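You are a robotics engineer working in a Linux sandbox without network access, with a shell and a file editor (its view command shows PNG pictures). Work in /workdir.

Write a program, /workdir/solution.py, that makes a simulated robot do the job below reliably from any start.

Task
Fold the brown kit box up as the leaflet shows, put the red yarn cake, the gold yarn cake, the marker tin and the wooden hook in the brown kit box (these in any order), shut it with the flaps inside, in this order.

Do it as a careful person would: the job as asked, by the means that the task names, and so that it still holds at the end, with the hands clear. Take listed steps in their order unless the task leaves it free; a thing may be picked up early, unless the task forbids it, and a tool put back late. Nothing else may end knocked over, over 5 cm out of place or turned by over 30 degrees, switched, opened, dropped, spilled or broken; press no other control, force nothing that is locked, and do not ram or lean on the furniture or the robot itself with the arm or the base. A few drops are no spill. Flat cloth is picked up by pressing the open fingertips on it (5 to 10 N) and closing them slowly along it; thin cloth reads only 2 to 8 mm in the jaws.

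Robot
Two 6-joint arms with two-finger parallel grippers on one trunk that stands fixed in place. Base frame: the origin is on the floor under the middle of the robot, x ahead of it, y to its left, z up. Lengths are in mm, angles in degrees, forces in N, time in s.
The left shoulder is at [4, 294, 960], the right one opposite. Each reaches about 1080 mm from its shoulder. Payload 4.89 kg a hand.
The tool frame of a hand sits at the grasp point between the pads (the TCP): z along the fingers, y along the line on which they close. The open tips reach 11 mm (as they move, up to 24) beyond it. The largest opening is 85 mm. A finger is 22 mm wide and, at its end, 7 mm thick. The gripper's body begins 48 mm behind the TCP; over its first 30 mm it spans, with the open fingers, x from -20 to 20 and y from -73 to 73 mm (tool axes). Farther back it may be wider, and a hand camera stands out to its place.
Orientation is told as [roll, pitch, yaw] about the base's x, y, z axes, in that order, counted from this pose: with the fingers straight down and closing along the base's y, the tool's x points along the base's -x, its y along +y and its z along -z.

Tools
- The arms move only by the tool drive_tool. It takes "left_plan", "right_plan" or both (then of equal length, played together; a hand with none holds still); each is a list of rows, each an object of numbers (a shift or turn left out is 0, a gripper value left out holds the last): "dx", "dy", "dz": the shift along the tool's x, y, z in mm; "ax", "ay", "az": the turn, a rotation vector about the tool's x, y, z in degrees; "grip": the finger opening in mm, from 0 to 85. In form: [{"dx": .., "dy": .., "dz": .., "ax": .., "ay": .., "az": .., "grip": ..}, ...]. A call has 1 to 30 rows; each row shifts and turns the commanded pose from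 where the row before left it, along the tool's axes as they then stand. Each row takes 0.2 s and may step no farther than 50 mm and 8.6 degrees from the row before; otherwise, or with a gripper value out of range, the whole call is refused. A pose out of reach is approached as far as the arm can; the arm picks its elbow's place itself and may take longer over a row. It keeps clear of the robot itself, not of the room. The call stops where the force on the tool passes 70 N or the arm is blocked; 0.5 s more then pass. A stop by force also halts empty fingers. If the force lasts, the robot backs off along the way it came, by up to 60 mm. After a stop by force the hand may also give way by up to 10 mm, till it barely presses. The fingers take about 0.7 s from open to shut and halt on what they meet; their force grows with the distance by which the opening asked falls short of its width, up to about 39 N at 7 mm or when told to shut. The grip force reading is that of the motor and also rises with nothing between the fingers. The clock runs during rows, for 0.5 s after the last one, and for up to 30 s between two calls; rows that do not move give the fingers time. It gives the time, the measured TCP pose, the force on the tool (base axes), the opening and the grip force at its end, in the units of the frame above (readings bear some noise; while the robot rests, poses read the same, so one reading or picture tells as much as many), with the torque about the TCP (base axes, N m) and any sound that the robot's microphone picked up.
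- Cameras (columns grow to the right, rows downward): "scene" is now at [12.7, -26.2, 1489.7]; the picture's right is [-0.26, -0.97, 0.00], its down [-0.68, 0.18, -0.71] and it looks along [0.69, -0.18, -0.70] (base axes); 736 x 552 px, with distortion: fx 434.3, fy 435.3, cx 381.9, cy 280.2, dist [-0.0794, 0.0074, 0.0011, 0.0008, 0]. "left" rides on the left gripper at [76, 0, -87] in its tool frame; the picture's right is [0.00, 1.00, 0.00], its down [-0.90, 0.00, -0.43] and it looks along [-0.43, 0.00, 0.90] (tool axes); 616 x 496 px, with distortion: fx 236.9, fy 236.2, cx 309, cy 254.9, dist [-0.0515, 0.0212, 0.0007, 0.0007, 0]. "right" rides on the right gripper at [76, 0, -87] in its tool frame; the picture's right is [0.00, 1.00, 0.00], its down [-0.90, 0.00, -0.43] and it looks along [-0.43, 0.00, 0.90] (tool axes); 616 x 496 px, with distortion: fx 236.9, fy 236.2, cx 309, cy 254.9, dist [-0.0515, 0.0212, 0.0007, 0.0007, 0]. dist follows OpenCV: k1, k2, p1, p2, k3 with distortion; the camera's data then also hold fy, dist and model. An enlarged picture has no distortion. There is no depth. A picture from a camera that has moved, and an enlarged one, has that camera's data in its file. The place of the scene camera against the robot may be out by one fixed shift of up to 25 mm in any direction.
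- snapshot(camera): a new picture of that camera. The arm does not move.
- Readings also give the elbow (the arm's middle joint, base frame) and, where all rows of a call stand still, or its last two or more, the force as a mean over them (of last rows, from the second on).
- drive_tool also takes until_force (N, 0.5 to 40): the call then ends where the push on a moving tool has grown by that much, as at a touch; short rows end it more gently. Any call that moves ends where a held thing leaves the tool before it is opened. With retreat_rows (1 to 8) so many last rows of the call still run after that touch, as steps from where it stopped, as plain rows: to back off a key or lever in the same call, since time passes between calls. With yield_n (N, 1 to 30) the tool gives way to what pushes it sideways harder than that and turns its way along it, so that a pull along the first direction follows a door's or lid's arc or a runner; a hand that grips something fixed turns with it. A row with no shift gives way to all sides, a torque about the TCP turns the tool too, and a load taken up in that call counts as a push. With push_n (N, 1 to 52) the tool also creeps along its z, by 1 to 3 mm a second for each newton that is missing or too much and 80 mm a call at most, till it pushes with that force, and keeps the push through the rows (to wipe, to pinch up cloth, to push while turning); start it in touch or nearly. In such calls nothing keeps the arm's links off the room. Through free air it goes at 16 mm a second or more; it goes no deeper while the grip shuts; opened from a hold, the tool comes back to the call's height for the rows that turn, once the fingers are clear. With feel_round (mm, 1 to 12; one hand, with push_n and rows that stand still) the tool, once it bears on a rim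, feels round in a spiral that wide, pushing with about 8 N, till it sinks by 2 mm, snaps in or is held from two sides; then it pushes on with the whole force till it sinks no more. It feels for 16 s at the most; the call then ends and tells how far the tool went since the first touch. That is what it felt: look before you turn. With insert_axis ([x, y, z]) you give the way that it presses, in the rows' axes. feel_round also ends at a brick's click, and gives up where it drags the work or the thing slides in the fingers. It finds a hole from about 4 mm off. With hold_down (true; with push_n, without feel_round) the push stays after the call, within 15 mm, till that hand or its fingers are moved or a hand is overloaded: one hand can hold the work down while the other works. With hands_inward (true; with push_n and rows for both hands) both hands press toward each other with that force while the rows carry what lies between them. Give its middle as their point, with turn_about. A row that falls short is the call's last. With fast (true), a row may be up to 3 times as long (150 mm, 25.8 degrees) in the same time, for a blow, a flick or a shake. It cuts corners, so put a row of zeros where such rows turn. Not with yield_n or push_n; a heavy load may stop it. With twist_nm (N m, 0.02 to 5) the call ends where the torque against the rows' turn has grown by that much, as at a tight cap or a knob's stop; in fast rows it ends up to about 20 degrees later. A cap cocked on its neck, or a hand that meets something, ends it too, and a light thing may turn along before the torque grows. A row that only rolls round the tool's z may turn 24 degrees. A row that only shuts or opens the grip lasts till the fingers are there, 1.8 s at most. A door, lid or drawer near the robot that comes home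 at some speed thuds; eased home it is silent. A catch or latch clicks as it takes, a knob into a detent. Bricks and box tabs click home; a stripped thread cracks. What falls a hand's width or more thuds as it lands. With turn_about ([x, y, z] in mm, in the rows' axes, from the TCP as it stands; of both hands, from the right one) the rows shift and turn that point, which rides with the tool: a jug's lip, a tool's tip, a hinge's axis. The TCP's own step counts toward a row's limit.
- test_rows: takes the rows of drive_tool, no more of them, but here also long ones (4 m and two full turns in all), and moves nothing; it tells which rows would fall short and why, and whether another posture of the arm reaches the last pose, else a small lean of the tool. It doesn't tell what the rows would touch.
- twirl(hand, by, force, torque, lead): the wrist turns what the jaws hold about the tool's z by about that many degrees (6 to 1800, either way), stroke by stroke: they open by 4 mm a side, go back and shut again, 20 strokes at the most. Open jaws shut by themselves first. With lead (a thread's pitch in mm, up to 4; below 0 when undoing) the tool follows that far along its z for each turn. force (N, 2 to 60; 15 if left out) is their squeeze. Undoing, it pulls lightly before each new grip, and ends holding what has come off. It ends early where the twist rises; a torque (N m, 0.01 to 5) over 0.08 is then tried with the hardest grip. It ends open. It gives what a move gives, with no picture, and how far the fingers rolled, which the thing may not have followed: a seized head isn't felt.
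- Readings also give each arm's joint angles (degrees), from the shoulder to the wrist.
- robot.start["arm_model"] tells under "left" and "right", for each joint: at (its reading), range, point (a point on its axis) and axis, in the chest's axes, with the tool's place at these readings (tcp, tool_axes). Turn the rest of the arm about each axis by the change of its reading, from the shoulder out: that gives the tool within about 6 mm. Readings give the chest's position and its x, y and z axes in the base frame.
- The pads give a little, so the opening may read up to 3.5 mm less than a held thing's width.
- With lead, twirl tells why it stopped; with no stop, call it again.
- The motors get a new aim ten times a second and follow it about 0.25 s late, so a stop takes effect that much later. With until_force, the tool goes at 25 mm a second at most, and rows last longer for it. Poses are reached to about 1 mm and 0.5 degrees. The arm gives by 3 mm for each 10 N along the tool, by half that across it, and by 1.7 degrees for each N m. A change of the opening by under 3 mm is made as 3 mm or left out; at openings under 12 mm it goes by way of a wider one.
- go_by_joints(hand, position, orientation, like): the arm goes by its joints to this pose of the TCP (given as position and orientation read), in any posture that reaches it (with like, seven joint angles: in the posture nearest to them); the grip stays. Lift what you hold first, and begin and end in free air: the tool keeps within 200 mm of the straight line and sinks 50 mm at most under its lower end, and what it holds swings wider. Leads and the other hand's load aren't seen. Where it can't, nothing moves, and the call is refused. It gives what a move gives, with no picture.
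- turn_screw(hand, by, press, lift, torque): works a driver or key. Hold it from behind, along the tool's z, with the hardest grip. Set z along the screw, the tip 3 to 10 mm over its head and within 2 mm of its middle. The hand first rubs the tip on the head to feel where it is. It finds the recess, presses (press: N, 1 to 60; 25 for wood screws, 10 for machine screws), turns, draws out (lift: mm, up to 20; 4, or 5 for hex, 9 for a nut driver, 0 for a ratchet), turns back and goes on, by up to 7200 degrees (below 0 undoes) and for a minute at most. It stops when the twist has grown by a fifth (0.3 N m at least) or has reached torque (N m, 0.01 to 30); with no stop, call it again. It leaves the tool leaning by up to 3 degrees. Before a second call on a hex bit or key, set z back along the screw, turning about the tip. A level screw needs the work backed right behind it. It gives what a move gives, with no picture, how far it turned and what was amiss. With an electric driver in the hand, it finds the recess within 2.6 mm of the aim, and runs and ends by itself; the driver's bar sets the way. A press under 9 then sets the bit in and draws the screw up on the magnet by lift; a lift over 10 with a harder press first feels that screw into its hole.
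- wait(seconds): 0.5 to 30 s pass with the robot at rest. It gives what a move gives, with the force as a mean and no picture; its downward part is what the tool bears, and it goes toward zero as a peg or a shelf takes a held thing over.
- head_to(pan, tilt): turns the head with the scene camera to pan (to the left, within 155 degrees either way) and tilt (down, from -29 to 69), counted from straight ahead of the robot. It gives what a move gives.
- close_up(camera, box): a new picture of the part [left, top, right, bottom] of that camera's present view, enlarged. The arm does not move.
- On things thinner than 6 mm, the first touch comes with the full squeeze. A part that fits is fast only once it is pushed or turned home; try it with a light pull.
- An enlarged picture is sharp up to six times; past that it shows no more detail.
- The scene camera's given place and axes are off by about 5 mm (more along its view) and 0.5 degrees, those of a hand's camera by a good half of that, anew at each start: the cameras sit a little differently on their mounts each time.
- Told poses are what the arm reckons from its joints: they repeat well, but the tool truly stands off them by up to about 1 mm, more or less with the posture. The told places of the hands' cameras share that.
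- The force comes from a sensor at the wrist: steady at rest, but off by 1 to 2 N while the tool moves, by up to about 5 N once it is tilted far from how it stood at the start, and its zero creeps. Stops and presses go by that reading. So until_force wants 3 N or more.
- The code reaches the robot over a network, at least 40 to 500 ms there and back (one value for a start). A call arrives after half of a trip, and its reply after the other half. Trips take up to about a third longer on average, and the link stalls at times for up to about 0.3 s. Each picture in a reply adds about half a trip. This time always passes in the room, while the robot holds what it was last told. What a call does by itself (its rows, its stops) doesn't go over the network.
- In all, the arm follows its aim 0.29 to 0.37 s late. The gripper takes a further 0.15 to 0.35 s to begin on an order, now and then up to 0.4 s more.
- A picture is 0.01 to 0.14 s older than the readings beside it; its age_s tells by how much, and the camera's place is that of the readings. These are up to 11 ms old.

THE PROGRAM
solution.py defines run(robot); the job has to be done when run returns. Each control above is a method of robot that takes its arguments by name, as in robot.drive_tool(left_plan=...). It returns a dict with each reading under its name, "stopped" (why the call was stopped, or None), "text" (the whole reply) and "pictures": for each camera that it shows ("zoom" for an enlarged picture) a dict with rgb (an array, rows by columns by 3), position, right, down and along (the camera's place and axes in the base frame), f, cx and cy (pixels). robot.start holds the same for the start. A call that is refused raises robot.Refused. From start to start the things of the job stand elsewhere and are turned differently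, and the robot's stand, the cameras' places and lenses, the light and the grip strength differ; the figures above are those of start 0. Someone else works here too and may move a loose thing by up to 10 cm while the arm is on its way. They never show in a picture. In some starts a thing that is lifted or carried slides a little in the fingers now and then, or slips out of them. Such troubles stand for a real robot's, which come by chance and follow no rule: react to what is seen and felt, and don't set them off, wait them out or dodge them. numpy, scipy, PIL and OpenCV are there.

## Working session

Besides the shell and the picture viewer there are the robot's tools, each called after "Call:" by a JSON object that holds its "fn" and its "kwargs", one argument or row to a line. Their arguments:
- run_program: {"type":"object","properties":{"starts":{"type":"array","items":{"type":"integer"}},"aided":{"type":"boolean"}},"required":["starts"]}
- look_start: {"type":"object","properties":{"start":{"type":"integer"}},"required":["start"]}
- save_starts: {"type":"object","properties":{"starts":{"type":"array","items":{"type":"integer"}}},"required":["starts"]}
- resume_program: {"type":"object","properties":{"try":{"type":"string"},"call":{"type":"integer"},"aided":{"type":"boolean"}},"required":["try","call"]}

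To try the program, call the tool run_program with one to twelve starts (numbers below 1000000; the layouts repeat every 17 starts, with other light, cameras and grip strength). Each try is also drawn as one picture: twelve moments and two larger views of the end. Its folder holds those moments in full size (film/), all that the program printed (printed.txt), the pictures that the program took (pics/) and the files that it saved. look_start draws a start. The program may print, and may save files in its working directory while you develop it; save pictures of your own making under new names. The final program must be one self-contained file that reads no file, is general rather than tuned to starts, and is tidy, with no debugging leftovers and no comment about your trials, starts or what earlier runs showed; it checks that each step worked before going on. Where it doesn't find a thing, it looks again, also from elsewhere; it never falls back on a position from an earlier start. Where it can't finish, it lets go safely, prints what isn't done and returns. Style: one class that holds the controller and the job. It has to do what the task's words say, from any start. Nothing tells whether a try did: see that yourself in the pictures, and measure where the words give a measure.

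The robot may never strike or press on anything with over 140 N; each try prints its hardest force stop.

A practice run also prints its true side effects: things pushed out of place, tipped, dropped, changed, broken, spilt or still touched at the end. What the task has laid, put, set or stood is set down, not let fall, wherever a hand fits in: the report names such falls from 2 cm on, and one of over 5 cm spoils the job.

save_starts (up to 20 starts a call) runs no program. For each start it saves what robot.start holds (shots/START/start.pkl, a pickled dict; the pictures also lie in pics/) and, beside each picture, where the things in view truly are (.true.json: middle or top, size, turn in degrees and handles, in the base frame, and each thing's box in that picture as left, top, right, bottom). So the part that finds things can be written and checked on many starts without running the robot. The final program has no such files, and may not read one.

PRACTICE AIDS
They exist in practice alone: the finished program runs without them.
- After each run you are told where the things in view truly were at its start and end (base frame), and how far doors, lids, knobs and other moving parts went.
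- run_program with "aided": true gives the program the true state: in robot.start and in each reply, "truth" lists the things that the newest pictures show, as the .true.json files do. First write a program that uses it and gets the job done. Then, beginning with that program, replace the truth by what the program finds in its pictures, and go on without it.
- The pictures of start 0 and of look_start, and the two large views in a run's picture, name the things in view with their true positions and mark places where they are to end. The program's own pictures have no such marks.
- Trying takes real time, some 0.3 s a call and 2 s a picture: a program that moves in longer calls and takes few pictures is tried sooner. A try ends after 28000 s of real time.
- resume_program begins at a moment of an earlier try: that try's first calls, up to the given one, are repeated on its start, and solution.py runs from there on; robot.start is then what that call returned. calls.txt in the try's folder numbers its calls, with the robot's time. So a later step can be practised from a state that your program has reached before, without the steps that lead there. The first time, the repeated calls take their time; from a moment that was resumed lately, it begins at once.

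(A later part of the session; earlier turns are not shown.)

View /tmp/v.png

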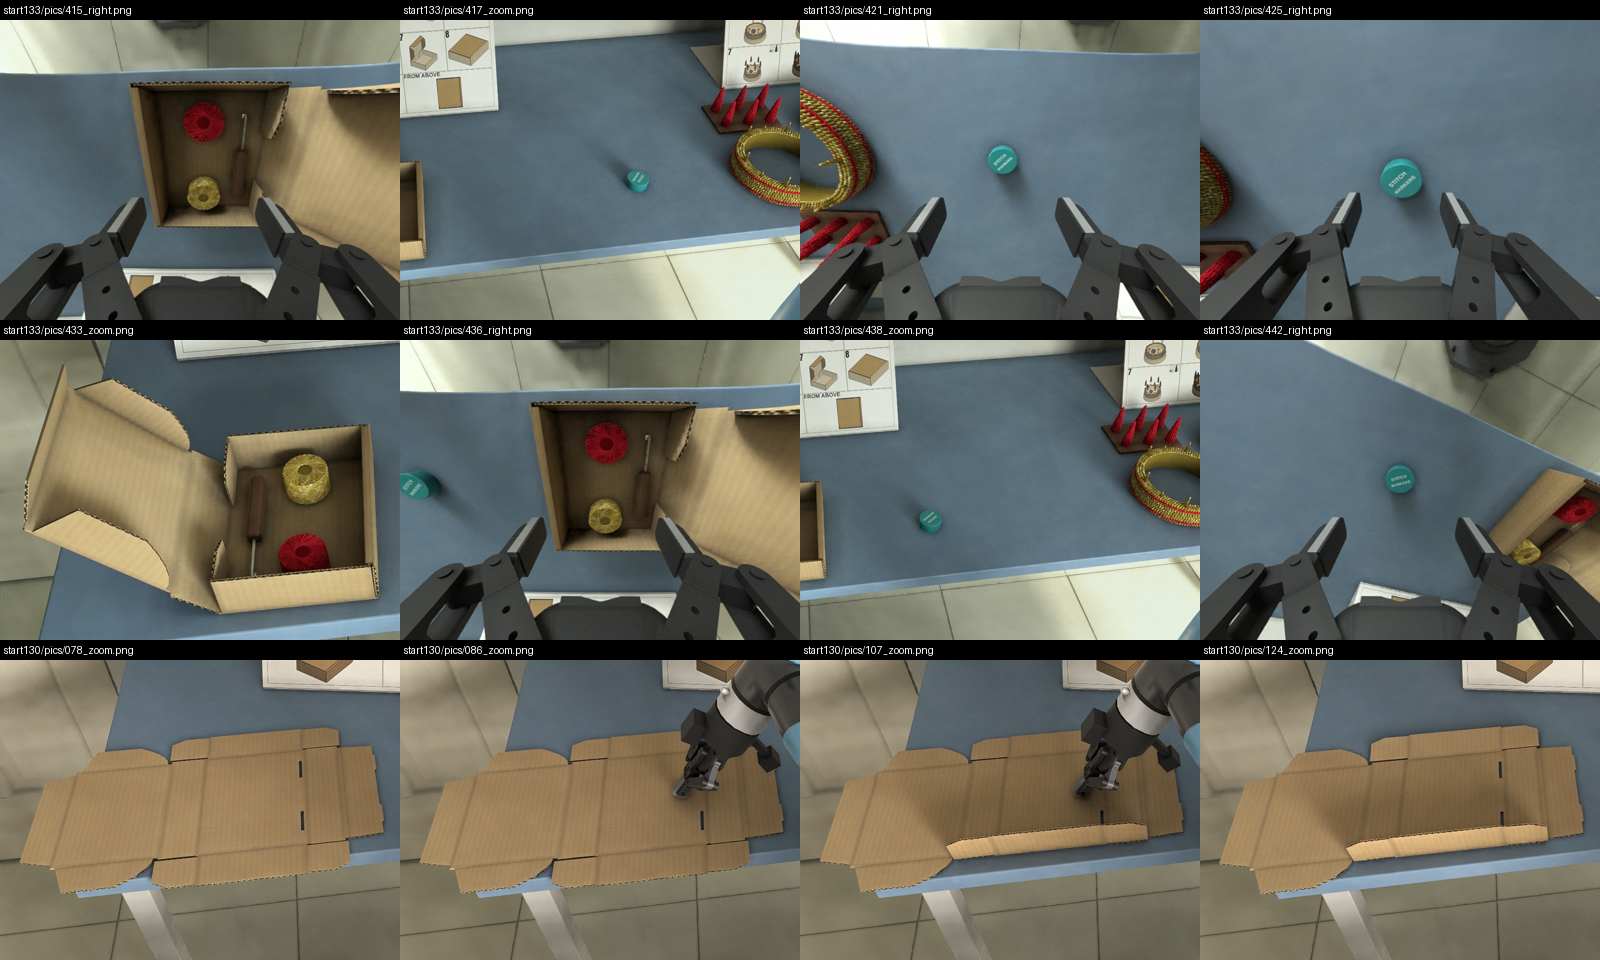

